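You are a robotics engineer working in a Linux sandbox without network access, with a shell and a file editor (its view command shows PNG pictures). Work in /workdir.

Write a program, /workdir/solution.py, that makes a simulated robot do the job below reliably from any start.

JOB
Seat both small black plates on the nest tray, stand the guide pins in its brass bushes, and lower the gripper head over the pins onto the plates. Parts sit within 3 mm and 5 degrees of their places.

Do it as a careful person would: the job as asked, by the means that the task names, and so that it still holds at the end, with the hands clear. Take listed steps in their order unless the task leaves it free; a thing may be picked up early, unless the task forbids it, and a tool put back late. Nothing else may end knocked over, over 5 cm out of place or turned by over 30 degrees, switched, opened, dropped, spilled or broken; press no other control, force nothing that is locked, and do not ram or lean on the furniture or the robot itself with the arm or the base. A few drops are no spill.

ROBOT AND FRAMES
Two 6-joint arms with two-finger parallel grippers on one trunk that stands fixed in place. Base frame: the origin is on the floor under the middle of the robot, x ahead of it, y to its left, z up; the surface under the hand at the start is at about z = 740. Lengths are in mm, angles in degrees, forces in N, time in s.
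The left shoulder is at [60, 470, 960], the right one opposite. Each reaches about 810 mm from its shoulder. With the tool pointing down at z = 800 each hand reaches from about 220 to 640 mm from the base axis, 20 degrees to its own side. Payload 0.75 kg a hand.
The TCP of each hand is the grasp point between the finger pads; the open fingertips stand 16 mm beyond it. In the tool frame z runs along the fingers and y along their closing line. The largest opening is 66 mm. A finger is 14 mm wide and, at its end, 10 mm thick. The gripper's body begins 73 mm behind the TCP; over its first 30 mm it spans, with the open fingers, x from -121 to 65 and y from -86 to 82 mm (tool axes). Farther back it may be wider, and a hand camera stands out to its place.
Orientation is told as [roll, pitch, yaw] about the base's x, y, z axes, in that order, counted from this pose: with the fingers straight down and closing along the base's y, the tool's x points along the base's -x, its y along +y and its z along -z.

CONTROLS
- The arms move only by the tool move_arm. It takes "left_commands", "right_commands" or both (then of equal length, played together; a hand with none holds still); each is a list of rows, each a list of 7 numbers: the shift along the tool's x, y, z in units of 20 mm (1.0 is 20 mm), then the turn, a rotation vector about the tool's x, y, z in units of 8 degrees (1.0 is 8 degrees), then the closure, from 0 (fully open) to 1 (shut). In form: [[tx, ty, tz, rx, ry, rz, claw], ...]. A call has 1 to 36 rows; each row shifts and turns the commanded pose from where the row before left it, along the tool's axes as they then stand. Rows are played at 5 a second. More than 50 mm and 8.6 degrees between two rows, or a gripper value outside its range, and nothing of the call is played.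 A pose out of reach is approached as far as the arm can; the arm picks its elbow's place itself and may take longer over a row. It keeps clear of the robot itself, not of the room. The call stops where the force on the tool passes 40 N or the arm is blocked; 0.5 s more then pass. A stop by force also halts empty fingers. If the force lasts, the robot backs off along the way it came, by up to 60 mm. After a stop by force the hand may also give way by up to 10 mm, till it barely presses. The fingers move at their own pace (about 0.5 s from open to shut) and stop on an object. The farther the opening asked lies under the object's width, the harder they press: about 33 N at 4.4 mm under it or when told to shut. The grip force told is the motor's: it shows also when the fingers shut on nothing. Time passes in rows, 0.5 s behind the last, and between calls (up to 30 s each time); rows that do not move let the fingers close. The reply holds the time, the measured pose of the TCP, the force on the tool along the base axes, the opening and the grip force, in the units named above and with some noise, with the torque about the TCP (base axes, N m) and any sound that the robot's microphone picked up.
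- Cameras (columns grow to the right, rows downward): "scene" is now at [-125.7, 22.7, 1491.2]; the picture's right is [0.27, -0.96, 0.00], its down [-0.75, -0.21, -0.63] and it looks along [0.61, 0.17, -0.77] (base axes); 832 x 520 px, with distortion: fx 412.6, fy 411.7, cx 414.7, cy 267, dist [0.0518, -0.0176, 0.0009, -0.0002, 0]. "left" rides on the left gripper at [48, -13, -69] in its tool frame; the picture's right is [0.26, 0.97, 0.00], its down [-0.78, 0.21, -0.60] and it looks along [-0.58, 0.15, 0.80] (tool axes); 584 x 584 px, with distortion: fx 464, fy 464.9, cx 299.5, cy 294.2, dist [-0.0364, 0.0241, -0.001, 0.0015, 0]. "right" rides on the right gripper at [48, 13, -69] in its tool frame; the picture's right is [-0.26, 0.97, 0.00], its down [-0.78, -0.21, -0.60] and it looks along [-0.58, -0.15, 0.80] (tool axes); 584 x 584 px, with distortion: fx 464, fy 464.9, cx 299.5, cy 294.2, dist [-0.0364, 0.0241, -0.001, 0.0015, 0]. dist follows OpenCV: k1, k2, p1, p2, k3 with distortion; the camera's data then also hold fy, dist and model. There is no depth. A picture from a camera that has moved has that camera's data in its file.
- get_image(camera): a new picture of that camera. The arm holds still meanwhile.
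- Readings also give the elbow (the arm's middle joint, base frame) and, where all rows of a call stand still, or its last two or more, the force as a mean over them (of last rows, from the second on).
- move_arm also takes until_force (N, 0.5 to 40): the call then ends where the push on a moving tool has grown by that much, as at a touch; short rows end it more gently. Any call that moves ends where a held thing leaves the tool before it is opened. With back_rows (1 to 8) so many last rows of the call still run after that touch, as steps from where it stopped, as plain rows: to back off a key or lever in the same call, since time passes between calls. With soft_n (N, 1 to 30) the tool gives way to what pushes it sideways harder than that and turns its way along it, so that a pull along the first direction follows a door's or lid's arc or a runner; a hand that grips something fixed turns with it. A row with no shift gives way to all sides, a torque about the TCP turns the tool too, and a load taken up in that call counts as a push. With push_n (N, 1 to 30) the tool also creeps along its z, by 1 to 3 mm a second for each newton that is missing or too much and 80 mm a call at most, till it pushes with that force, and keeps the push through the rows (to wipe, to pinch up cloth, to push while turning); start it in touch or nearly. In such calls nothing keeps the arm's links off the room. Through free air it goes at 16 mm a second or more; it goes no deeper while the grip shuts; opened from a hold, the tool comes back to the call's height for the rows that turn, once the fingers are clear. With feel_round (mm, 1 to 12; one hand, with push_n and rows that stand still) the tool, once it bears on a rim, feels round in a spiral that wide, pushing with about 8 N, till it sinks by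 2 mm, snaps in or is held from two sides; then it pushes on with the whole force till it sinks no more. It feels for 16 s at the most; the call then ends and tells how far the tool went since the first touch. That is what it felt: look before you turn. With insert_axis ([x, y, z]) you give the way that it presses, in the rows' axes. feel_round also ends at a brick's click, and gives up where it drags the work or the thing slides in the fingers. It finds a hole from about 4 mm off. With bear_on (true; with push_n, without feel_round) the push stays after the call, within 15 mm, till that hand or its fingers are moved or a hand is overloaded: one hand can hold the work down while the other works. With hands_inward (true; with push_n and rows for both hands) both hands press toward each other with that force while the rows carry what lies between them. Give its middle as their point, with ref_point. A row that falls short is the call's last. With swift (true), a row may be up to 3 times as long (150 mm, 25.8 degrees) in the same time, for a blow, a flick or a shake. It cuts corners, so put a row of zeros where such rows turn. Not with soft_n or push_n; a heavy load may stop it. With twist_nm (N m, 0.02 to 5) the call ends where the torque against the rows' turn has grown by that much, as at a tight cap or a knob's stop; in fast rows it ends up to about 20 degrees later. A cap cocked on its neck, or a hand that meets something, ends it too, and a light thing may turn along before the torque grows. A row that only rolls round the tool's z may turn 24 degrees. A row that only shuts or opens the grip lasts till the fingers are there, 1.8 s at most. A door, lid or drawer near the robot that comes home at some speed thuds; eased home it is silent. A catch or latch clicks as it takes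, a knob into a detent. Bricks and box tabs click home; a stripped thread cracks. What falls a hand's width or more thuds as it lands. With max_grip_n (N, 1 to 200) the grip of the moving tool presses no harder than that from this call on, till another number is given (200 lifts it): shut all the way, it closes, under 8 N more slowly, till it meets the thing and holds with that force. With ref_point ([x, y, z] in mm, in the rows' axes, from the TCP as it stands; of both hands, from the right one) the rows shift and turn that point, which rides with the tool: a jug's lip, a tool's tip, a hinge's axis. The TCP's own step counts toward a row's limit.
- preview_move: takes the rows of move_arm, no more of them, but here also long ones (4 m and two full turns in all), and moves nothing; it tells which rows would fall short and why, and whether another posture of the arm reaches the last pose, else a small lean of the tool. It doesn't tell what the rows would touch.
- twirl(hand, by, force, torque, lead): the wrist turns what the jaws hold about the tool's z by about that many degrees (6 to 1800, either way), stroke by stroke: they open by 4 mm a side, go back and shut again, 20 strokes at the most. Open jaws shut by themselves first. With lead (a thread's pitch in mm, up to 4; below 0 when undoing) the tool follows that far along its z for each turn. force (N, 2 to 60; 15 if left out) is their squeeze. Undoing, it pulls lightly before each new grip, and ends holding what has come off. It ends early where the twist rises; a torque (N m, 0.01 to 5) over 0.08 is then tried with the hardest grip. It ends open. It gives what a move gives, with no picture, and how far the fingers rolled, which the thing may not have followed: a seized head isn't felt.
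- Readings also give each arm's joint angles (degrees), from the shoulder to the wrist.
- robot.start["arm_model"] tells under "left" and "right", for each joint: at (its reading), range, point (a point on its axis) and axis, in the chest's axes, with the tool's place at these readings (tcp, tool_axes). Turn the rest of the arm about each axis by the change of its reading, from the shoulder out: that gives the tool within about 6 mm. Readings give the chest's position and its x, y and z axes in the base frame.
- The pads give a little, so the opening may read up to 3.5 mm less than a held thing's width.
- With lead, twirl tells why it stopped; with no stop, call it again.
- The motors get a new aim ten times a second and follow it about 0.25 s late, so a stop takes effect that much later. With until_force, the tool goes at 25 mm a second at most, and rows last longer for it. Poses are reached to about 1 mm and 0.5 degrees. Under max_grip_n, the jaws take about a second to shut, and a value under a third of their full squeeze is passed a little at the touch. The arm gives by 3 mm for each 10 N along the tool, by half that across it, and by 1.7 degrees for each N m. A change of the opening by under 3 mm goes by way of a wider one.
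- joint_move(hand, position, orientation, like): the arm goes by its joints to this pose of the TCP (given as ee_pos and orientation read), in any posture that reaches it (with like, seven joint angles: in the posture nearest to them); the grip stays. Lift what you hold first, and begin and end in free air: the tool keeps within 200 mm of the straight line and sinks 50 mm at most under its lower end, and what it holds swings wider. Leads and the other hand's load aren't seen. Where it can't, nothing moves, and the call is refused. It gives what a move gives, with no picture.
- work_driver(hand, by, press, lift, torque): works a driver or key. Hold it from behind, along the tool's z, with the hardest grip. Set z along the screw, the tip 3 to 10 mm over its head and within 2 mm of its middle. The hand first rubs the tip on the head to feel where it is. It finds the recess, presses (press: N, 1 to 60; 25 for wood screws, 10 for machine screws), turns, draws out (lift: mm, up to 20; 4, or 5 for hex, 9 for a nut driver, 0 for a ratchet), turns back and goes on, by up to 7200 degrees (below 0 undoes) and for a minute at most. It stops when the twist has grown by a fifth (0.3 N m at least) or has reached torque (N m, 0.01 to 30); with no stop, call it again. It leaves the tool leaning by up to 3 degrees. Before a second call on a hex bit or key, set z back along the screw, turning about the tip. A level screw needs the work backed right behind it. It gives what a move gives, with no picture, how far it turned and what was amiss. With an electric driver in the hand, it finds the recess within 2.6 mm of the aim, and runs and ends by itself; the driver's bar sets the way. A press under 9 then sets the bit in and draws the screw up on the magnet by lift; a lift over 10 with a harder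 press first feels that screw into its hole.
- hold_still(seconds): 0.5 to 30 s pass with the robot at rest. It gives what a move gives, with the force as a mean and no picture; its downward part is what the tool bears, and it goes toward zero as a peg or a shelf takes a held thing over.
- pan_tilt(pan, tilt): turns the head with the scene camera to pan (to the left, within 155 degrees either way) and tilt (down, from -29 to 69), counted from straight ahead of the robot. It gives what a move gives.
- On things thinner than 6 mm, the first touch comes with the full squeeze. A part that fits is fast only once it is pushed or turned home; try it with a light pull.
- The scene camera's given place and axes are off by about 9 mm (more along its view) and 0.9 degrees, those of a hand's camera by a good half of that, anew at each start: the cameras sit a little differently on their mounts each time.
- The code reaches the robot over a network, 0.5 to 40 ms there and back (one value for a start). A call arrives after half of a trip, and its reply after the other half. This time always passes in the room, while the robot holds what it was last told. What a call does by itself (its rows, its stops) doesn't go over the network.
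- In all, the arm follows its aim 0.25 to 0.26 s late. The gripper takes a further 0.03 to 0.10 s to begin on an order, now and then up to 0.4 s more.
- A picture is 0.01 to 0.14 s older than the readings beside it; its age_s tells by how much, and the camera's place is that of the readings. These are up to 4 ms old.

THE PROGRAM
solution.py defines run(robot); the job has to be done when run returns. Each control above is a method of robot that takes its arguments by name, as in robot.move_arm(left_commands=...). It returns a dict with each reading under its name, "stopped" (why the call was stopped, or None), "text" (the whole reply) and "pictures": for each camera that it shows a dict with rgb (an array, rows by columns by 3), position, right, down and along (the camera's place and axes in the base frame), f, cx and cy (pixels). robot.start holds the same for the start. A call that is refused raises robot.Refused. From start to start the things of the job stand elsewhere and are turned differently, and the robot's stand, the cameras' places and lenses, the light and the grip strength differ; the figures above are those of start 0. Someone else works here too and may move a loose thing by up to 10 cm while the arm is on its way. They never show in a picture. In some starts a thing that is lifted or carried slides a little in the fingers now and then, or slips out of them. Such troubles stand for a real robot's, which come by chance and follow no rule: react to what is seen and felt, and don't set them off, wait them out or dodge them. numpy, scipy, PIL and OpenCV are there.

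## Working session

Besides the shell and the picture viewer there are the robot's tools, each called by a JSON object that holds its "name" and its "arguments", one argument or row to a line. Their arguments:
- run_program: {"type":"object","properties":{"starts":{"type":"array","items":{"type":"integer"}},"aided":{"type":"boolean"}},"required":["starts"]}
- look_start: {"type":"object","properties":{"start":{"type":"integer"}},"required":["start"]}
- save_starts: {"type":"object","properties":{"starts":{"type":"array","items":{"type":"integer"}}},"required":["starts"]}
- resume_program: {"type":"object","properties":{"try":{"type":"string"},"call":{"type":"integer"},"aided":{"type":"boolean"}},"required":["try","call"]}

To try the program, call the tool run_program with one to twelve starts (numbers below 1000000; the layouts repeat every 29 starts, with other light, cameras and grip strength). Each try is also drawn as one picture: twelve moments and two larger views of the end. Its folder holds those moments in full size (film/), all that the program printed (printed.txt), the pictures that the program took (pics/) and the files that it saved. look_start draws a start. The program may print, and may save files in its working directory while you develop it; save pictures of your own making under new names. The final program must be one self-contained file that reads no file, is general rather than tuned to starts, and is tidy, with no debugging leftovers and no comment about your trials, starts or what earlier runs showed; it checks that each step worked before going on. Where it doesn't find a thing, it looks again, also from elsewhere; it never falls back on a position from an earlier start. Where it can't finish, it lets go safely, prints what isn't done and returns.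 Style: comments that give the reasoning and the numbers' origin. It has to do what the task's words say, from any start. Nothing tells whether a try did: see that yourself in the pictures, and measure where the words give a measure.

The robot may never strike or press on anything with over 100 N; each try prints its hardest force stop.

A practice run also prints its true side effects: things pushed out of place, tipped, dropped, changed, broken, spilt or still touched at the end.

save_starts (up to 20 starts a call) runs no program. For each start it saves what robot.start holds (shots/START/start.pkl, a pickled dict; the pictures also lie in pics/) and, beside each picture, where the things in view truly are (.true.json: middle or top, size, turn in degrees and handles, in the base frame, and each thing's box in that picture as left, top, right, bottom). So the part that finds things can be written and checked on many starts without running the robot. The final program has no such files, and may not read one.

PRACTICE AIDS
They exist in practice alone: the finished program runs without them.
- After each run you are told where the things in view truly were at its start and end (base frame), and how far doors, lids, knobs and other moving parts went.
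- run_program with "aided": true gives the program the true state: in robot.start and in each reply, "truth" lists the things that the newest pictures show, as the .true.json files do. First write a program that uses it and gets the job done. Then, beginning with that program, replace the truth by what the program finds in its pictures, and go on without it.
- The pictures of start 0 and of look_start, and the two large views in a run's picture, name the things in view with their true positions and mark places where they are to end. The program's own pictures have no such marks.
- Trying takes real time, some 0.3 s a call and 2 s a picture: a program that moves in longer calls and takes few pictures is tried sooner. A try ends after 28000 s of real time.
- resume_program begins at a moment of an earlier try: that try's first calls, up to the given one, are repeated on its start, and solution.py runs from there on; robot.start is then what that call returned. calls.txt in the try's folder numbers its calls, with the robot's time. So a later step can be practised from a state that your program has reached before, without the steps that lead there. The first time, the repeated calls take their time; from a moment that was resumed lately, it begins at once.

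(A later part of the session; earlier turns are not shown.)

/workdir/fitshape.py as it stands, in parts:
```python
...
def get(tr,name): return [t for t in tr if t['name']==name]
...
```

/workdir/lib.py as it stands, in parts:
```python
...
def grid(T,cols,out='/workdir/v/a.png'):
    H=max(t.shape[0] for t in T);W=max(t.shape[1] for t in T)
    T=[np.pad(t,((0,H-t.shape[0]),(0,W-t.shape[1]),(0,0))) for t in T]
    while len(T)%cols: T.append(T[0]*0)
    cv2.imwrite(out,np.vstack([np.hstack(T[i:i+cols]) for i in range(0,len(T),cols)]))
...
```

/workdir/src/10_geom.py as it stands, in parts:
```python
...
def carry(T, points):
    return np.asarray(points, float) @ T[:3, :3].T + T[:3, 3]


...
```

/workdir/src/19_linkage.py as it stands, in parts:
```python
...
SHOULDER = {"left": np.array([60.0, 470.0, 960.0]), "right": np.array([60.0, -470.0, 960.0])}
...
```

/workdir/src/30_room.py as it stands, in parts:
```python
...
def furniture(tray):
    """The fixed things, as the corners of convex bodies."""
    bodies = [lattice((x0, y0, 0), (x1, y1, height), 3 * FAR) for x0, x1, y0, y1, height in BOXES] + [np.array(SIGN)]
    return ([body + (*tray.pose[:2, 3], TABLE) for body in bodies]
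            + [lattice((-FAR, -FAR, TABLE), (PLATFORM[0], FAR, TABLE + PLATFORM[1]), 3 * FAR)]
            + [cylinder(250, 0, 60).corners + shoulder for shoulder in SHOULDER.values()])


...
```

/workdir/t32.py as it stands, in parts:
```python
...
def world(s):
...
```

```bash
cd /workdir && for s in 1 3; do echo == $s; grep -v "check\|home?\|found\|STOPPED\|tray" runs/023_start$s/log.txt | cut -c1-170; done; cat runs/023_start*/printed.txt | grep calls
```

```text
== 1
[72] PLAN plate 0 2.43 ('left', 46, 30, 62)
[78] hover plate 0.95 101 moved [-0.7 -0.2  0.9] ([499.0, -63.0, 758.0], -162.0, 2)
[85] down [-2.5  1.1 -4.9  0.4  0.4 -0.1] [ 0.4  0.7 -0.2]
[85] shut 62.10 [ 0.4  0.7 -0.2]
[87] MISHAP the fingers didn't get hold of the plate
[100] PLAN plate 0 2.43 ('left', 46, 30, 62)
[105] hover plate 0.95 98 moved [-0.9 -0.4  0.6] ([499.0, -63.0, 758.0], -162.0, 2)
[109] down [ 1.4 -0.1  0.4 -0.2 -0.1 -0.1] [-6.   5.7  2.4]
[110] shut 45.40 [0.4 0.  3.3]
[113] held 0.90 0.90 96 w 45.40 [ 1.   0.  -0.3 -0.3  0.2 -0.2] [499.  -67.7 802.1] ([500.0, -64.0, 802.0], -162.0, 3)
[113] PUT True 0.00 63.40 [ 0.1 32.  32. ]
[117] held 0.93 0.93 97 w 45.40 [-0.1 -0.  -0.  -0.1  0.  -0.1] [315.7 167.2 793.9] ([315.0, 170.0, 794.0], 90.0, 1)
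[121] near [-0.2 -0.3  6.1 -0.2  0.1  0.1] [-2.5  2.6  0.5]
[122] down [ 0.4 -1.   3.  -0.   0.4  0.5] [ 0.6 -0.8  2.9]
[123] down [ 0.1 -1.1  4.  -0.3  0.3  0.5] [-2.3  1.5  0.9]
[126] held 0.91 0.91 97 w 45.40 [-0.  -0.   0.  -0.1 -0.  -0.1] [315.4 169.6 787.3] ([315.0, 172.0, 787.0], 90.0, 0)
[130] near [-0.5  0.1  7.2  0.   0.2 -0.1] [0.  0.7 0.9]
[131] down [ 0.3  0.2 -0.6  0.   0.1  0.2] [-0.6 -0.7  1.2]
[135] after 0.91 103 [-0.1 -0.1 -0.3] tilt 0.10 True ([315.0, 172.0, 772.0], 90.0, 0)
[135] PLAN plate 0 0.78 ('left', 46, 0, 62)
[141] hover plate 0.95 112 moved [ 0.5 -0.6  1.4] ([440.0, 177.0, 744.0], -21.0, 0)
[144] down [ 0.7 -0.4  0.2 -0.1 -0.   0.2] [-2.5  3.2  2.4]
[145] shut 45.30 [-3.9  3.4  1.1]
[148] held 0.91 0.91 114 w 45.30 [-1.   0.1 -0.2  0.  -0.1 -0.1] [442.2 171.7 788.9] ([442.0, 175.0, 789.0], -21.0, 0)
[148] PUT True 0.50 59.30 [ -0.1 -32.   32. ]
[152] held 0.90 0.90 114 w 45.30 [-0.  0. -0.  0.  0.  0.] [314.8 105.3 792.3] ([314.0, 107.0, 792.0], 90.0, 0)
[159] near [-0.5  0.1  6.8  0.1 -0.  -0.1] [ 1.8 -1.7 -2.9]
[160] down [ 0.7 -0.5  0.2 -0.3  0.   0. ] [0.5 0.4 4.3]
[164] after 0.91 114 [ 0.2 -0.4 -0.4] tilt 0.27 True ([315.0, 108.0, 772.0], 90.0, 0)
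[164] PLAN pin 0 0.00 ('left', 12, 0, 28)
[169] hover pin 0.80 60 moved [-0.4 -0.2  0.7] ([333.0, -14.0, 792.0], -71.0, 0)
[172] down [ 0.4  0.1 -1.8  0.  -0.1 -0. ] [-0.6 -0.3  0.9]
[173] shut 11.60 [-1.9  4.6  1.9]
[176] held 0.80 0.80 36 w 11.60 [ 0.1  0.1 -0.5 -0.8 -1.5 -0. ] [332.6 -17.3 836.9] ([333.0, -15.0, 836.0], -71.0, 0)
[176] PUT True 0.00 29.60 [ 0.2 84.  60.5]
[179] held 0.82 0.82 33 w 11.60 [ 0.1 -0.  -0.6 -0.7 -1.5 -0. ] [312.8 221.3 854.1] ([312.0, 223.0, 853.0], 90.0, 2)
[180] near [ 0.1  0.1 26.4 -0.  -0.2 -0.1] [0.5 0.  1.6]
[181] down [ 2.1  0.5  4.9  0.  -0.1  0.2] [-0.1 -0.5 -4.1]
[182] down [ 2.3  0.   4.5 -0.1 -0.3  0.2] [-0.9  0.2 -3.6]
[186] after 0.89 60 [0.3 0.1 1.3] tilt 0.06 True ([315.0, 224.0, 801.0], 94.0, 0)
[186] PLAN pin 0 0.00 ('left', 12, 1, 28)
[190] hover pin 0.85 60 moved [ 0.1 -0.7  0.1] ([286.0, -31.0, 792.0], -72.0, 0)
[197] down [-0.6  0.2 -1.4  0.   0.1 -0.2] [0.  0.8 0.8]
[198] shut 11.40 [ 2.8 -2.6  7.2]
[201] held 0.74 0.74 38 w 11.40 [ 0.7  0.1 -1.1 -0.5 -0.1  0. ] [284.4 -33.1 833.6] ([285.0, -30.0, 834.0], -72.0, 0)
[201] PUT True 0.00 29.40 [ -0.2 -84.   60.5]
[204] held 0.82 0.82 39 w 11.40 [ 0.5 -0.2 -0.2  0.1  0.2 -0. ] [313.5  54.6 852.8] ([314.0, 58.0, 853.0], 89.0, 1)
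[208] near [-0.1 -0.2 25.1  0.1  0.   0. ] [ 2.1 -3.1 -2.3]
[209] down [-0.   0.5  0.1 -0.   0.1  0.1] [-1.4  1.4  7. ]
[213] after 0.88 60 [-0.3  0.2  1.5] tilt 0.05 True ([315.0, 56.0, 801.0], 89.0, 0)
[213] PLAN head 0 3.16 ('left', 44, 45, 60)
[218] hover head 0.74 179 moved [ 0.6 -0.8  1.3] ([615.0, 158.0, 793.0], -90.0, 0)
[222] down [-1.   0.5 -4.  -0.1  0.   0.1] [0.7 0.  0.6]
[223] shut 43.80 [-0.9 -0.3  2.6]
[227] held 0.63 0.67 94 w 43.80 [ 0.3  0.  -0.  -0.3  0.1  0. ] [612.2 157.7 839.5] ([612.0, 160.0, 840.0], -90.0, 1)
[227] PUT True 0.00 61.80 [-0.  -0.  81.4]
[232] held 0.71 0.71 98 w 43.80 [-0.2  0.1  3.6  0.  -1.8 -0.2] [311.3 137.4 887.8] ([312.0, 140.0, 887.0], 90.0, 2)
[235] near [ 0.1 -0.5 40.8  0.1 -0.   0. ] [ 1.2 -1.4 -6.9]
[236] down [ 2.2 -1.8  3.1 -0.3 -0.9  0.2] [-0.7  0.9 -2.2]
[237] down [ 1.7 -1.4  0.4 -0.2  0.   0.1] [-3.8  3.7  3.4]
[241] after 0.71 199 [ 1.  -1.3  0.5] tilt 0.66 True ([316.0, 139.0, 821.0], 90.0, 0)
== 3
[72] PLAN plate 1 5.68 ('left', 46, 44, 62)
[78] hover plate 0.95 136 moved [1.3 0.7 1.3] ([504.0, -91.0, 752.0], -113.0, 10)
[84] down [-0.4 -0.7  0.7 -0.2 -0.3  0. ] [-4.3  7.8  1.5]
[85] shut 45.20 [-3.6  5.9  2.2]
[89] held 0.88 0.88 129 w 45.20 [-1.   0.  -0.1 -0.5 -0.2 -0.8] [505.2 -94.1 794.1] ([505.0, -91.0, 794.0], -112.0, 10)
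[89] PUT True 0.11 63.20 [ -0.2 -32.   32. ]
[94] held 0.76 0.76 126 w 45.20 [-1.9  0.   1.   0.4  8.7  0.5] [367.4 154.7 791.3] ([366.0, 158.0, 791.0], 89.0, 9)
[96] held 0.73 0.73 126 w 45.20 [ 0.  0. -0.  0.  0. -0.] [367.4 154.7 791. ] ([366.0, 158.0, 791.0], 89.0, 9)
[96] PUT True 0.76 63.20 [ -0.2 -32.   32. ]
[101] held 0.80 0.80 126 w 45.20 [-1.   0.   0.6 -0.   4.4  0.1] [366.6 155.4 789.9] ([365.0, 158.0, 790.0], 90.0, 5)
[103] near [ 0.  -0.   6.7  0.2  0.5 -0.1] [-7.3  3.8  0.9]
[104] down [ 0.1  0.4 -0.5  0.1  0.6  0. ] [ 3.9 -1.7  2.4]
[105] MISHAP a straight move leaves the left arm's reach
[118] PLAN plate 0 0.50 ('left', 46, 10, 62)
[123] hover plate 0.91 115 moved [-0.4 -0.5  0.7] ([510.0, 149.0, 752.0], -179.0, 10)
[125] down [-0.4 -0.1  0.   0.   0.1 -0.1] [-4.9  2.7  1. ]
[126] shut 45.00 [-1.   0.6  0.7]
[129] held 0.91 0.91 129 w 45.00 [ 0.2  0.   0.1 -0.3 -0.2 -0.1] [509. 145. 795.] ([508.0, 148.0, 795.0], -178.0, 10)
[129] PUT True 0.50 59.00 [ 0.2 32.  32. ]
[133] held 0.83 0.83 127 w 45.00 [-0.1  0.  -0.   0.   0.  -0. ] [363.5 219.5 791.5] ([362.0, 222.0, 792.0], 90.0, 0)
[142] near [ 1.7 -1.6  8.5 -0.2  0.2  0.1] [-1.2  0.6  1.7]
[143] down [ 2.  -1.6  3.6  0.  -0.3  0.1] [ 0.  -0.2  3.9]
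[144] down [ 1.1 -0.9  3.6 -0.1 -0.1  0.1] [-1.2  1.2  0.1]
[147] held 0.85 0.85 127 w 45.00 [-0.   0.  -0.   0.1  0.3 -0. ] [368.7 219.4 789.7] ([367.0, 222.0, 790.0], 90.0, 1)
[149] near [ 0.2  0.4  6.6 -0.3 -0.2 -0. ] [ 0.1 -0.6  1.2]
[150] down [ 0.4 -0.2  3.6 -0.1 -0.4 -0. ] [-0.8  0.3  0.4]
[151] down [ 0.7 -0.5  3.6 -0.3 -0.3 -0. ] [-1.4 -0.5  1.9]
[154] held 0.82 0.82 130 w 45.00 [-0.   0.   4.   0.2  0.3 -0. ] [367.5 218.6 783.9] ([366.0, 221.0, 784.0], 90.0, 0)
[155] near [ 0.   0.2  8.2 -0.  -0.1 -0.1] [ 0.8 -0.1  1.8]
[156] down [ 0.3 -0.1  1.3 -0.3 -0.4 -0.2] [-1.7  0.7  9. ]
[157] down [ 1.   0.   1.3  0.  -0.3  0. ] [-0.4  1.   5.2]
[160] held 0.86 0.86 130 w 45.00 [-0.5 -0.  -0.2 -0.   2.7  0. ] [367.9 219.8 784. ] ([366.0, 222.0, 784.0], 90.0, 2)
[164] near [-0.4 -0.2  5.4  0.  -0.2 -0.3] [ 0.6 -1.2  0. ]
[165] down [ 1.1  0.1 -0.2  0.3 -0.3  0.1] [-0.3  0.1  0.7]
[169] after 0.91 125 [ 0.  -0.1 -0.1] tilt 0.42 True ([365.0, 222.0, 772.0], 90.0, 0)
[169] PLAN pin 0 0.00 ('left', 12, 0, 28)
[174] hover pin 0.69 60 moved [1.2 0.8 0.3] ([386.0, 37.0, 792.0], -79.0, 0)
[176] down [-0.9  0.3 -1.2  0.1  0.4 -0. ] [-1.3  2.6  1.9]
[177] shut 11.50 [ 1.8 -2.9  7.4]
[180] held 0.73 0.73 40 w 11.50 [ 0.   0.1  0.6  0.2  1.1 -0. ] [388.   34.3 834.9] ([387.0, 37.0, 836.0], -79.0, 1)
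[180] PUT True 0.00 29.50 [ 0.6 84.  60.5]
[183] held 0.84 0.84 40 w 11.40 [ 0.3 -0.2  0.  -0.3 -0.6  0. ] [366.2 269.1 855.1] ([365.0, 272.0, 855.0], 81.0, 1)
[188] near [ 0.2 -0.1 24.3 -0.1 -0.1 -0. ] [ 3.4 -3.5 -2.3]
[189] down [ 0.1 -0.3  0.9 -0.   0.  -0.2] [-0.6 -0.9  6.6]
[190] down [-0.4 -0.4  0.6  0.   0.  -0.2] [-0.5  0.7  6.4]
[194] after 0.85 60 [ 0.1 -0.1  0.7] tilt 0.56 True ([365.0, 274.0, 801.0], 81.0, 0)
[194] PLAN pin 0 0.00 ('left', 12, 1, 28)
[198] hover pin 0.78 60 moved [1.3 0.3 0.6] ([337.0, 27.0, 792.0], -78.0, 0)
[200] down [0.3 0.9 0.3 0.2 0.2 0.1] [ 0.1 -1.   1.3]
[201] shut 11.40 [ 1.3 -2.1  8.5]
[204] held 0.70 0.70 38 w 11.40 [-0.1  0.1 -0.1  0.2  0.9 -0. ] [337.6  25.7 834.8] ([337.0, 28.0, 835.0], -78.0, 0)
[204] PUT True 0.00 29.40 [ -0.6 -84.   60.5]
[207] held 0.81 0.81 38 w 11.40 [ 0.2 -0.1 -0.  -0.1  0.   0. ] [365.6 102.6 851.7] ([364.0, 105.0, 852.0], 90.0, 1)
[212] near [-0.1 -0.5 24.1  0.1 -0.2  0. ] [-3.   2.9 -1. ]
[213] down [-0.3 -0.5 -0.   0.1  0.1 -0. ] [-1.6  2.  10. ]
[217] after 0.91 60 [-0.2 -0.2  1.1] tilt 0.55 True ([365.0, 106.0, 801.0], 90.0, 0)
[217] PLAN head 0 6.07 ('left', 44, 45, 60)
[222] hover head 0.88 254 moved [ 0.2 -0.2  0.4] ([606.0, 98.0, 793.0], -78.0, 0)
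[229] down [-0.7 -0.7  0.2 -0.1  0.1 -0.1] [-4.7  4.7  1.1]
[230] shut 43.70 [-3.9  3.8  0.8]
[234] held 0.80 0.80 84 w 43.70 [-0.  -0.   0.1  0.4  0.3  0. ] [601.9  95.4 839.7] ([601.0, 99.0, 841.0], -78.0, 8)
[234] PUT True 0.06 61.70 [-0.  -0.  81.4]
[241] held 0.76 0.76 89 w 43.80 [-1.6  0.4  2.6 -0.  -1.8  0. ] [366.8 187.6 885.5] ([365.0, 190.0, 887.0], 90.0, 2)
[243] near [ 0.4 -0.4 40.4 -0.2 -0.   0.1] [-4.3  2.8 -3. ]
[244] down [-1.5 -0.3 -0.6 -0.5  0.5 -0.3] [1.4 0.5 5. ]
[248] after 0.87 220 [-1.6  0.2  0. ] tilt 0.51 True ([363.0, 190.0, 821.0], 90.0, 0)
calls 100 pics 26 cpu 64
calls 254 pics 50 cpu 106
calls 250 pics 49 cpu 105
calls 261 pics 52 cpu 103
calls 238 pics 49 cpu 108
calls 442 pics 114 cpu 206
```

```bash
cd /workdir && cat t33.py && cat lib.py && cat sub.py && cat build.sh && python t33.py 23.1 78 87 && python t33.py 23.3 101 106
```

```text
from lib import *
L=load(sys.argv[1])
for i in range(int(sys.argv[2]),min(int(sys.argv[3])+1,len(L))):
    n,k,r=L[i]
    if n=='get_image': print(i,n,k); continue
    s='left' if 'left_commands' in k or (n!='move_arm' and len(sys.argv)<5) else 'right'
    rows=np.array(k.get(s+'_commands',[[0]*7]))
    print(i,n,s[0],len(rows),(rows[:,:6].sum(0)*[20,20,20,8,8,8]).round(1),'c%.2f'%rows[-1,6],{a:b for a,b in k.items() if 'commands' not in a},'->',r[s+'_ee_pos'],rq(r,s),r[s+'_force'],r[s+'_gripper_width'],r['stopped'] or '')
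import glob,pickle,sys
for _f in sorted(glob.glob('/workdir/src/[0-9]*.py')): exec(compile(open(_f).read(),_f,'exec'))
np.set_printoptions(suppress=True,precision=2,linewidth=190)
def load(n): return pickle.load(open(glob.glob(f'/workdir/runs/{int(n):03d}_*/rec.pkl')[0],'rb'))
def rq(r,h): return np.delete(np.array(r[h+'_joint angles'],float),2)
def grid(T,cols,out='/workdir/v/a.png'):
    H=max(t.shape[0] for t in T);W=max(t.shape[1] for t in T)
    T=[np.pad(t,((0,H-t.shape[0]),(0,W-t.shape[1]),(0,0))) for t in T]
    while len(T)%cols: T.append(T[0]*0)
    cv2.imwrite(out,np.vstack([np.hstack(T[i:i+cols]) for i in range(0,len(T),cols)]))
def pics(n):
    "list of (camera, shot, last reply, truth)"
    out=[];L=load(n);last=L[0][2]
    for name,k,r in L[1:]:
        if name=='get_image': out.append((k['camera'],r['pictures'][k['camera']],last,r.get('truth')))
        elif 'left_ee_pos' in r: last=r
    return out
def given(shot): return pose(Rotation.from_matrix(np.array([shot['right'],shot['down'],shot['along']]).T).as_matrix(),shot['position'])
def draw(view,things,s=1.5,crop=None,mask=False,others=True):
    im=view.rgb[...,::-1].copy()
    if mask: im[view.clear==0,2]=120
    im=cv2.resize(im,None,fx=s,fy=s,interpolation=cv2.INTER_CUBIC); A=[]
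    for t in things:
        P,uv,n,off,cl=view.match(t.shape,inverse(view.camera)@t.pose,2.0,[o for o in things if o is not t] if others else ()); A+=list(uv); off=np.where(cl>0,abs(off),9).min(1)
        for p,o in zip(uv,off): cv2.circle(im,tuple(np.round(((p+.5)*s-.5)*16).astype(int)),int(12+s*3),(0,0,255) if abs(o)<1 else (255,255,0),-1,cv2.LINE_AA,4)
    if crop and len(A):
        a=np.maximum(np.min(A,0)-crop,0)*s;b=(np.max(A,0)+crop)*s; im=im[int(a[1]):int(b[1]),int(a[0]):int(b[0])]
    return im
import os
def rundir(n):
    n=str(n); return glob.glob('/workdir/runs/%03d_start%s'%(int(n.split('.')[0]),n.split('.')[1] if '.' in n else '*'))[0]
def load(n): return pickle.load(open(rundir(n)+'/rec.pkl','rb'))
class Fake:
    def __init__(s,start): s.start=start
def views_of(n,cell):
    V=[]; tr={}
    for t in load(n)[0][2].get('truth',[]): tr[(t['name'],tuple(t['centre']))]=t
    for cam,shot,r,truth in pics(n):
        for t in truth or []: tr[(t['name'],tuple(t['centre']))]=t
        if cam=='scene': cell.scene=View(shot,given(shot)); continue
        v=View(shot,np.eye(4)); v.arm=cell.arms[cam]; v.reading=rq(r,cam); v.width=r[cam+'_gripper_width']; V.append(cell.aim(v))
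    return V,list(tr.values())
def survey(n):
    "cell with the run's calibration, its hand views, truth"
    L=load(n); cell=Cell(Fake(L[0][2])); tp,A=pickle.load(open(rundir(n)+'/cal.pkl','rb')); cell.tray=Thing(TRAY,tp)
    for s,a in cell.arms.items(): a.tune(A[s])
    return (cell,*views_of(n,cell))
def savecal(cell,f='cal.pkl'): pickle.dump((cell.tray.pose,{s:a.errors for s,a in cell.arms.items()}),open(f,'wb'))
SETS=['12.0']+['13.%d'%s for s in(1,9,10,12,13,20,23,24,26)]
def sub(f,a,b,n=1):
    f='/workdir/src/'+f if '/' not in f else f
    s=open(f).read(); assert s.count(a)>=1,(f,a); open(f,'w').write(s.replace(a,b) if n==0 else s.replace(a,b,n))
def between(f,a,b,new):
    f='/workdir/src/'+f if '/' not in f else f
    s=open(f).read(); i=s.index(a); j=s.index(b,i) if b else len(s); open(f,'w').write(s[:i]+new+s[j:])
#!/bin/bash
# build.sh [extra files]  -> solution.py with dev tail
cat src/[0-9]*.py "$@" src/dev_rec.py > solution.py
78 get_image {'camera': 'left'}
79 move_arm l 3 [ 9.1  6.2 33.1 -0.4  0.8  0.4] c0.06 {} -> [484.8, -40.4, 789.0] [ 47.4  58.5  51.8  14.4  41.9 146.3] [-5.5, 5.4, 1.1] 62.1 
80 move_arm l 2 [-8.6  2.6  5.4 -0.3 -0.7 -0.2] c0.06 {} -> [481.2, -38.3, 784.1] [ 47.4  58.6  52.6  14.9  41.5 145.8] [0.6, -1.4, 2.2] 62.1 
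81 move_arm l 2 [ 15.5  -4.7 -17.1   1.1   1.7   0.2] c0.06 {} -> [482.6, -38.1, 783.5] [ 47.4  58.5  52.7  14.2  41.5 146.6] [2.0, -3.0, -3.6] 62.1 
82 move_arm l 2 [ 1.7 -0.3 -0.   0.1  0.5  0.2] c0.06 {} -> [482.8, -38.3, 784.0] [ 47.4  58.5  52.7  14.2  41.4 146.5] [0.8, -1.3, -1.1] 62.1 
83 move_arm l 2 [ 1.4 -0.1 -0.   0.   0.4  0.1] c0.06 {} -> [484.5, -39.7, 786.2] [ 47.4  58.4  52.6  14.6  41.  146.1] [0.0, 0.2, -2.2] 62.1 
84 move_arm l 6 [-10.4   2.8  36.7  -0.4  -1.3  -0.3] c0.06 {'until_force': 10.0} -> [493.2, -52.3, 768.8] [ 47.7  64.2  44.7  13.7  42.5 147.5] [-5.0, 6.9, 1.6] 62.1 
85 move_arm l 2 [  6.4   1.9 -11.6   0.    0.3   0.2] c0.06 {'until_force': 10.0} -> [485.7, -48.9, 760.3] [ 48.   64.2  45.9  13.6  42.6 147.6] [0.4, 0.7, -0.2] 62.1 stopped in row 2 (left hand): the force on the tool changed by as much as was asked; the commanded pose now lies on the row's line, as far along as the tool got
86 move_arm l 3 [0. 0. 0. 0. 0. 0.] c0.06 {} -> [485.8, -48.9, 760.4] [ 48.   64.2  45.9  13.6  42.6 147.6] [-0.2, 1.0, -0.1] 62.1 
87 move_arm l 8 [  7.3  -6.3 -69.7   0.4   1.    0.1] c0.06 {} -> [477.6, -24.5, 815.5] [ 46.8  52.2  58.9  14.6  41.8 145.8] [5.6, -4.7, -2.4] 62.1 
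101 get_image {'camera': 'left'}
102 move_arm l 3 [ 9.4  0.1  7.9 -0.6 -4.6  0.1] c1.00 {} -> [387.6, 158.7, 798.7] [  32.7   61.4   52.3   26.5  107.1 -149.3] [-6.9, 4.5, -0.2] 45.2 
103 move_arm l 2 [ 0.5  1.1 -2.2  0.1 -0.1  0.1] c1.00 {} -> [390.1, 157.6, 798.8] [  32.7   62.6   50.    26.7  108.7 -148.8] [-7.3, 3.8, 0.9] 45.2 
104 move_arm l 4 [ 9.  -0.3 11.9  0.3  0.  -0.1] c1.00 {'until_force': 10.0} -> [390.2, 157.1, 791.4] [  32.6   63.4   49.9   26.7  108.1 -149.1] [3.9, -1.7, 2.4] 45.2 stopped in row 4 (left hand): the force on the tool changed by as much as was asked; the commanded pose now lies on the row's line, as far along as the tool got
105 move_arm l 3 [0. 0. 0. 0. 0. 0.] c0.04 {} -> [390.3, 156.9, 791.2] [  32.6   63.4   49.9   26.7  108.  -149.1] [3.2, -2.1, -0.6] 63.4 
106 hold_still l 1 [0 0 0 0 0 0] c0.00 {'seconds': 0.5} -> [390.3, 157.0, 791.2] [  32.6   63.4   49.9   26.7  108.  -149.1] [3.5, -2.6, -0.1] 63.4 
```

```bash
cd /workdir && cat t15.py | head -20; python t15.py | cut -c1-200; cat t32.py; cat t37.py
```

```text
from lib import *
import json
TR={}
for s in range(40):
    D={}
    for f in glob.glob(f'shots/{s}/pics/*.true.json'):
        j=json.load(open(f)); j=j if isinstance(j,list) else j['things']
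        for t in j:
            if 'size' in t: D[(t['name'],tuple(t['centre']))]=t
    TR.setdefault(s%29,{}).update(D)
pickle.dump(TR,open('truth.pkl','wb'))
for s,D in TR.items():
    c=[np.array(t['centre']) for t in D.values() if t['name']=='nest tray'][0]
    out=f'{s} tray {c[0]:.0f},{c[1]:.0f}'
    for n,a in(('small black plate','P'),('gripper head','H'),('pin block','B'),('ribbed rest','R'),('parking stand','S'),('case','C')):
        out+=' '+a+''.join('(%d,%d'%tuple((t['centre']-c)[:2])+(',%d y%d t%d'%(t['centre'][2]-740,t['yaw']%180,t['tilt']) if a in'PH' else ' y%d'%(t['yaw']%180) if a=='B' else '')+')' for t in D.values() if t['name']==n)
    print(out)
0 tray 315,190 P(248,-128,4 y81 t0)(30,-304,12 y21 t22) H(252,64,53 y59 t0) B(-13,-169 y89) R(140,-125) S(241,3) C(-14,-366)(125,-345)
1 tray 315,140 P(125,37,4 y159 t0)(184,-203,18 y18 t2)(185,-203,18 y18 t2) H(300,18,53 y90 t0)(300,19,53 y90 t0) B(-6,-162 y109) R(152,-176) S(274,-38) C(5,-345)
2 tray 365,240 P(163,-79,20 y79 t0)(153,-258,4 y119 t0) H(227,47,49 y163 t4) B(16,-146 y94) R(156,-119) S(177,57) C(149,-361)(245,-290)
3 tray 365,190 P(145,-41,12 y1 t10)(139,-281,12 y67 t10) H(241,-92,53 y102 t0) B(-3,-158 y101) R(134,-136) S(233,-38) C(119,-387)
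4 tray 315,140 P(138,54,4 y52 t0)(253,-133,4 y74 t0) H(313,20,45 y85 t0) B(23,-220 y100) R(140,-125) S(240,5) C(5,-345)(125,-345)
5 tray 315,240 P(152,-13,6 y69 t5)(115,-241,4 y96 t0) H(348,-37,49 y113 t6) B(-3,-179 y82) R(154,-123) S(276,-31) C(5,-345)(125,-345)
6 tray 365,90 P(-22,-299,13 y0 t11)(165,-250,4 y102 t0) H(170,97,45 y68 t0) B(-14,-171 y95) R(140,-125) S(240,5) C(-28,-379)(125,-345)
7 tray 315,40 P(221,-175,13 y70 t11)(64,-270,12 y14 t10)(221,-174,13 y70 t11)(64,-269,12 y14 t10) H(150,75,45 y99 t0) B(24,-160 y95) R(152,-130)(152,-129) S(240,5) C(72,-365)(-32,-306)(73,-365)
8 tray 365,190 P(135,-225,15 y153 t15)(134,24,4 y137 t0) H(321,18,45 y78 t0) B(-31,-165 y65) R(122,-148) S(240,5) C(5,-345)(125,-345)
9 tray 365,190 P(144,-1,20 y86 t0)(155,-110,15 y9 t19) H(345,-58,20 y23 t90) B(13,-206 y104) R(141,-40) S C(5,-345)(125,-345)
10 tray 365,90 P(107,-141,14 y4 t24)(225,-189,4 y105 t0) H(331,111,20 y154 t90) B(-26,-154 y73) R(145,-97) S(238,5) C(5,-345)(125,-345)
11 tray 315,190 P(241,-149,4 y152 t0)(123,-222,12 y59 t20) H(163,131,20 y32 t90) B(-9,-206 y70) R(131,-121) S(240,5) C(5,-345)(125,-345)
12 tray 365,190 P(101,39,17 y175 t3)(-34,-276,13 y39 t11) H(317,35,48 y123 t5) B(-22,-170 y69) R(130,-19) S(257,51) C(-10,-351)
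13 tray 315,140 P(129,-55,12 y83 t22)(210,-197,12 y156 t22) H(323,-5,49 y151 t5) B(-11,-177 y99) R(141,-151) S(249,-23) C(5,-345)(125,-345)
14 tray 315,240 P(143,-274,12 y147 t10)(156,55,4 y32 t0) H(350,-28,45 y107 t0) B(9,-165 y99) R(140,-125) S C(114,-364)(227,-324)
15 tray 365,190 P(144,-106,20 y90 t0)(199,-173,15 y100 t13) H(196,64,49 y168 t5) B(31,-195 y91) R(144,-146) S(241,38) C(5,-345)(125,-345)
16 tray 365,90 P(222,-198,4 y9 t0)(-31,-315,12 y29 t22) H(167,81,49 y149 t5) B(-23,-154 y76) R(140,-125) S(207,40) C(-58,-390)(125,-345)
17 tray 315,140 P(148,21,4 y146 t0)(119,-245,4 y54 t0) H(345,19,45 y57 t0) B(17,-153 y89) R(140,-125) S(240,5) C(5,-345)
18 tray 315,140 P(131,-152,19 y142 t4)(110,-260,4 y89 t0) H(349,-16,45 y86 t0) B(0,-171 y121) R(148,-116) S C(5,-345)(104,-342)
19 tray 365,90 P(137,3,4 y137 t0)(128,-300,12 y50 t22) H(255,-159,45 y69 t0) B(-17,-189 y97) R(140,-125) S(240,5) C(5,-345)(111,-378)
20 tray 315,140 P(193,-276,13 y146 t12)(129,9,12 y112 t22) H(309,-66,49 y26 t5) B(9,-219 y66) R(123,-95) S(254,-35) C(5,-345)(184,-361)
21 tray 315,90 P(140,1,4 y62 t0)(97,-308,12 y7 t11) H(310,-171,45 y5 t0) B(15,-154 y91) R(140,-125) S(240,5) C(5,-345)(143,-389)
22 tray 415,140 P(129,-22,20 y102 t0)(58,-245,4 y81 t0) H(261,16,53 y63 t0) B(12,-164 y81) R(138,-14) S C(5,-345)(125,-345)
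23 tray 315,240 P(269,-137,4 y21 t0)(-5,-275,12 y122 t22) H(205,-250,45 y5 t0) B(25,-172 y82) R(140,-125) S(240,5) C(2,-348)(125,-345)
24 tray 315,140 P(210,-135,20 y23 t0)(-13,-263,13 y11 t11) H(247,17,20 y58 t90) B(-1,-159 y66) R(184,-153) S(145,76) C(10,-341)(125,-345)
25 tray 315,140 P(137,-82,20 y91 t0)(230,-196,4 y16 t0) H(81,-250,45 y5 t0) B(27,-151 y92) R(137,-122) S(240,5) C(5,-345)(125,-345)
26 tray 315,40 P(269,-138,4 y81 t0)(108,-252,4 y108 t0) H(125,28,20 y126 t90) B(-2,-165 y88) R(140,-125) S(223,13) C(5,-345)(125,-345)
27 tray 315,90 P(127,29,4 y15 t0)(64,-262,4 y0 t0) H(317,53,45 y37 t0) B(11,-163 y95) R(140,-125) S(240,5) C(5,-345)(125,-345)
28 tray 365,90 P(120,-12,6 y161 t2)(175,-133,16 y157 t19) H(343,107,20 y147 t90) B(-25,-218 y127) R(132,-131) S(240,5) C(5,-345)
from t26 import *
import time
TR=pickle.load(open('truth.pkl','rb'))
print({s.name:len(g) for s,g in GRIPS.items()})
def world(s):
    tr=list(TR[s].values()); TH=true_things(tr); tray=[t for t in TH if t.shape is TRAY][0]; TH.remove(tray)
    for t in tr:
        if t['name'] in('small black plate','gripper head') and t['tilt'] not in(0,90) and not any(np.linalg.norm(o.middle-t['centre'])<5 for o in TH):
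            S,dy=SH[t['name']]; C=[]
            for ax in((1,0),(-1,0),(0,1),(0,-1)):
                T=shift(np.array(t['centre']))@turn(0,0,t['yaw']+dy)@turn(*(np.array(ax)*t['tilt']),0)@shift(-S.middle); o=Thing(S,T)
                R=Relief(TH+[tray],furniture(tray)); C.append((abs(np.ptp(o.corners[:,2])-np.ptp(t['foot_top_z']))+abs(R.clearance(carry(T,S.cloud),0))+max(0,-R.clearance(carry(T,S.cloud),0)),o))
            TH.append(min(C,key=lambda c:c[0])[1])
    for t in TH:
        if t.shape is HEAD and s in(9,10,24,26,28): t.pose=t.pose@shift(HEAD.middle)@turn(180,0,0)@shift(-HEAD.middle)
    b=[t for t in TH if t.shape is BLOCK][0]; TH+=[Thing(PIN,b.pose@shift(x,0,5)) for x in(-25,25)]
    return tray,TH
def desc(st):
    T=st.pose@st.grip.pose; q=st.arm.solve(T); return '%s g%.1f lean%d c%.1f'%(st.arm.side[0],st.grip.cost,angle(T[:3,2],-UP),st.cost)
if __name__=='__main__':
  arms=[Linkage(s) for s in SHOULDER]
  for s in map(int,sys.argv[1:] or range(29)):
    tray,TH=world(s); out=str(s); t0=time.time()
    for S,goals in PLACES.items():
        for t,g in zip([t for t in TH if t.shape is S],goals):
            if os.environ.get('H') and S is not HEAD: t.pose=tray.pose@g; continue
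            out+=' |'+S.name[:2]
            P=Plan(S,tray.pose@g,arms,[o for o in TH+[tray] if o is not t],tray)
            for k in range(4):
                c,pick=P.pick(t.pose)
                if not pick: out+=' FAIL'; break
                put=P.put((pick.arm,pick.grip)); done=put.final
                out+=' %s%.0f'%(pick.arm.side[0],c)+('' if done else str((carry(put.pose,S.middle)-tray.pose[:3,3]).astype(int)))+('' if c<8 else '(w%d g%.0f+%.0f)'%(pick.grip.width,pick.grip.cost,pick.cost)); t.pose=put.pose
                if done: break
    print(out,round(time.time()-t0),flush=True)
from t35 import *
arm=Linkage('left')
for s in map(int,sys.argv[2:]):
    tray,TH=world(s); t=[t for t in TH if t.shape is HEAD][0]; R=Relief([o for o in TH+[tray] if o is not t],furniture(tray))
    for g in GRIPS[HEAD]:
        for m in SYMMETRIES[HEAD]:
            w=why(arm,g,HEAD,t.pose@m,R)
            if w not in('flat','reach0') and (sys.argv[1]=='a' or round(g.width)==int(sys.argv[1])):
                tool=t.pose@m@g.pose; q=arm.solve(tool); P=np.vstack([arm_points(arm,q,HAND_POINTS),carry(tool@shift(0,0,-g.approach),HAND_POINTS)]); c=P[:,2]-R.under(P,8); i=c.argmin()
                print(s,w,'lean %.0f'%angle(tool[:3,2],-UP),q.round(),'%.0f'%c[i],(P[i]-tray.pose[:3,3]).round(),carry(inverse(tool),P[i]).round(),'%.2f'%arm.moment(q,.44))
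```

```bash
cd /workdir && ls shots/9/pics shots/10/pics && python -c "
import cv2,numpy as np
T=[]
for s in (9,10,28):
    im=cv2.imread(f'shots/{s}/pics/000_scene.png'); c=im[60:330,250:610]; T.append(cv2.resize(c,None,fx=1.8,fy=1.8,interpolation=cv2.INTER_CUBIC))
cv2.imwrite('v/a.png',np.hstack(T))"
```

```text
shots/10/pics:
000_left.json
000_left.png
000_left.true.json
000_right.json
000_right.png
000_right.true.json
000_scene.json
000_scene.png
000_scene.true.json

shots/9/pics:
000_left.json
000_left.png
000_left.true.json
000_right.json
000_right.png
000_right.true.json
000_scene.json
000_scene.png
000_scene.true.json
```

View /workdir/v/a.png

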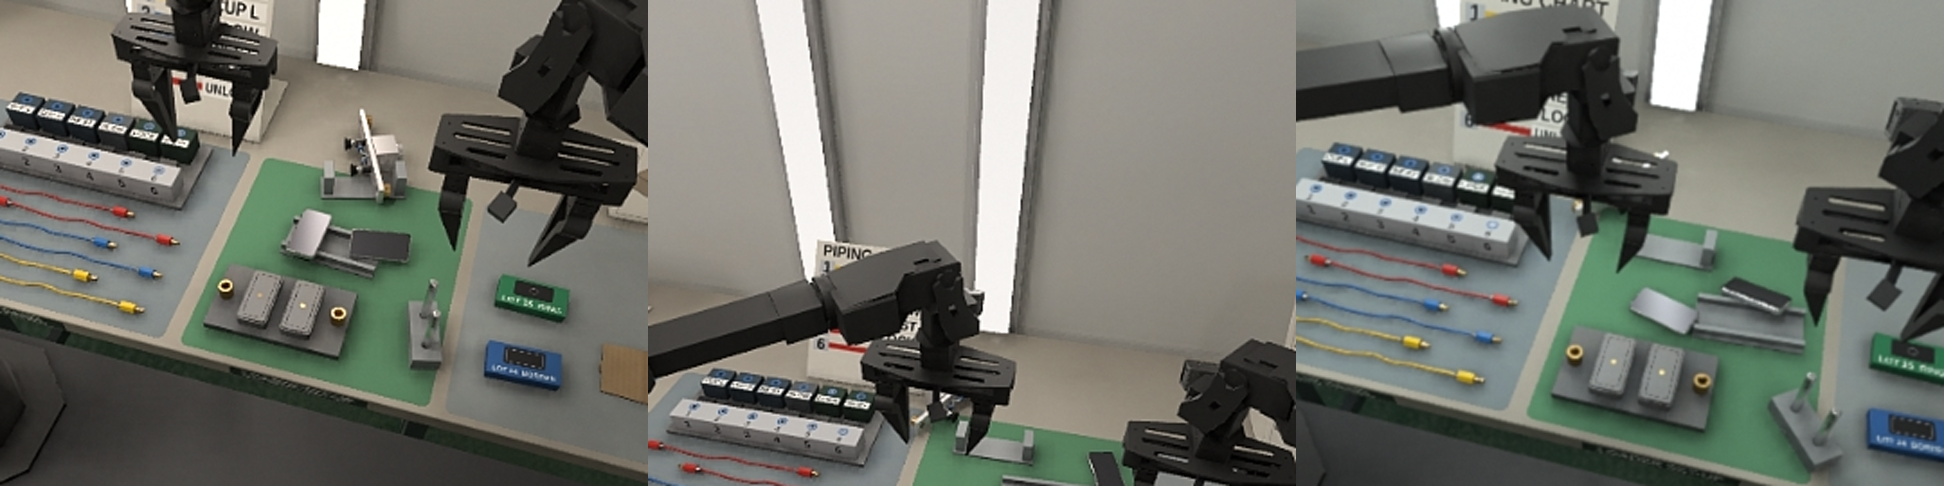

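```bash
cd /workdir && cat t26.py | head -30; cat > top.py <<'E'
from t32 import *
def top(tray,TH,extra=(),s=1.0,box=(230,830,-330,400),title=''):
    x0,x1,y0,y1=box; im=np.full((int((x1-x0)*s),int((y1-y0)*s),3),255,'u1')
    px=lambda P:np.c_[(y1-P[:,1])*s,(x1-P[:,0])*s].round().astype('i4')
    for b in furniture(tray)[:-3]: cv2.polylines(im,[cv2.convexHull(px(b))],True,(180,180,180))
    for t in [tray]+TH:
        col={'head':(0,0,220),'plate':(0,0,0),'pin':(200,0,0)}.get(t.shape.name,(0,140,0))
        for so in t.shape.solids: cv2.polylines(im,[cv2.convexHull(px(carry(t.pose,so.corners)))],True,col,1,cv2.LINE_AA)
    for sh in SHOULDER.values():
        for r in(600,670,740): cv2.circle(im,tuple(map(int,px(sh[None])[0])),int(r*s),(255,200,150))
    for P,col in extra:
        for p in px(P): cv2.circle(im,tuple(map(int,p)),1,col,-1)
    cv2.putText(im,title,(5,20),0,.7,(0,0,0),2); return im
if __name__=='__main__':
    grid([top(*world(s),s=.9,title=str(s)) for s in map(int,sys.argv[1:])],3)
E
python top.py 9 10 28 24 11 26
```

```text
from fitshape import *
SH={'small black plate':(PLATE,90),'pin block':(BLOCK,90),'parking stand':(STAND,0),'ribbed rest':(REST,0),'gripper head':(HEAD,0),'nest tray':(TRAY,90),'case':(CASE,0)}
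def true_things(tr,cell=None):
    out=[]
    for t in tr:
        if t['name'] in SH and t['tilt'] in(0,90) and not any(np.linalg.norm(o.middle-t['centre'])<5 for o in out):
            S,dy=SH[t['name']]; T=shift(np.array(t['centre']))@turn(0,0,t['yaw']+dy)@turn(t['tilt'],0,0)@shift(-S.middle)
            if t['tilt']==0: T[2,3]=t['foot_top_z'][0]
            if cell: tt=get(tr,'nest tray')[0]['centre']; T=cell.tray.pose@shift(-tt[0],-tt[1],-740)@T
            out.append(Thing(S,T))
    return out
if __name__=='__main__':
  OUT={}
  for n in ['14.25','14.26']+SETS:
    cell,V,tr=survey(n); TH=true_things(tr,cell); S=[]
    for i,v in enumerate(V):
        for k,t in enumerate(TH):
            if t.shape is CASE or v.shows(v.project(t.corners)).mean()<.6 or np.linalg.norm(v.camera[:3,3]-t.middle)>430: continue
            oth=[o for o in TH if o is not t]; f=refine(t,[v],(16,8,4,2),(5,5,5,1.5,1.5,1.5),oth)
            if f.score>.72 and f.support>70:
                _,C=fit(t.shape,[v],lambda x:[inverse(v.camera@nudge(x))@f.pose],(20,20,20,5,5,5),(2,),oth); S.append((i,v.arm.side,v.reading,k,inverse(f.pose)@v.camera,C))
    OUT[n]=([(t.shape.name,t.pose,t.shape.middle) for t in TH],S,{s:a.errors for s,a in cell.arms.items()}); print(n,len(S))
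  pickle.dump(OUT,open('ba.pkl','wb'))
{'plate': 377, 'pin': 29, 'head': 175}
```

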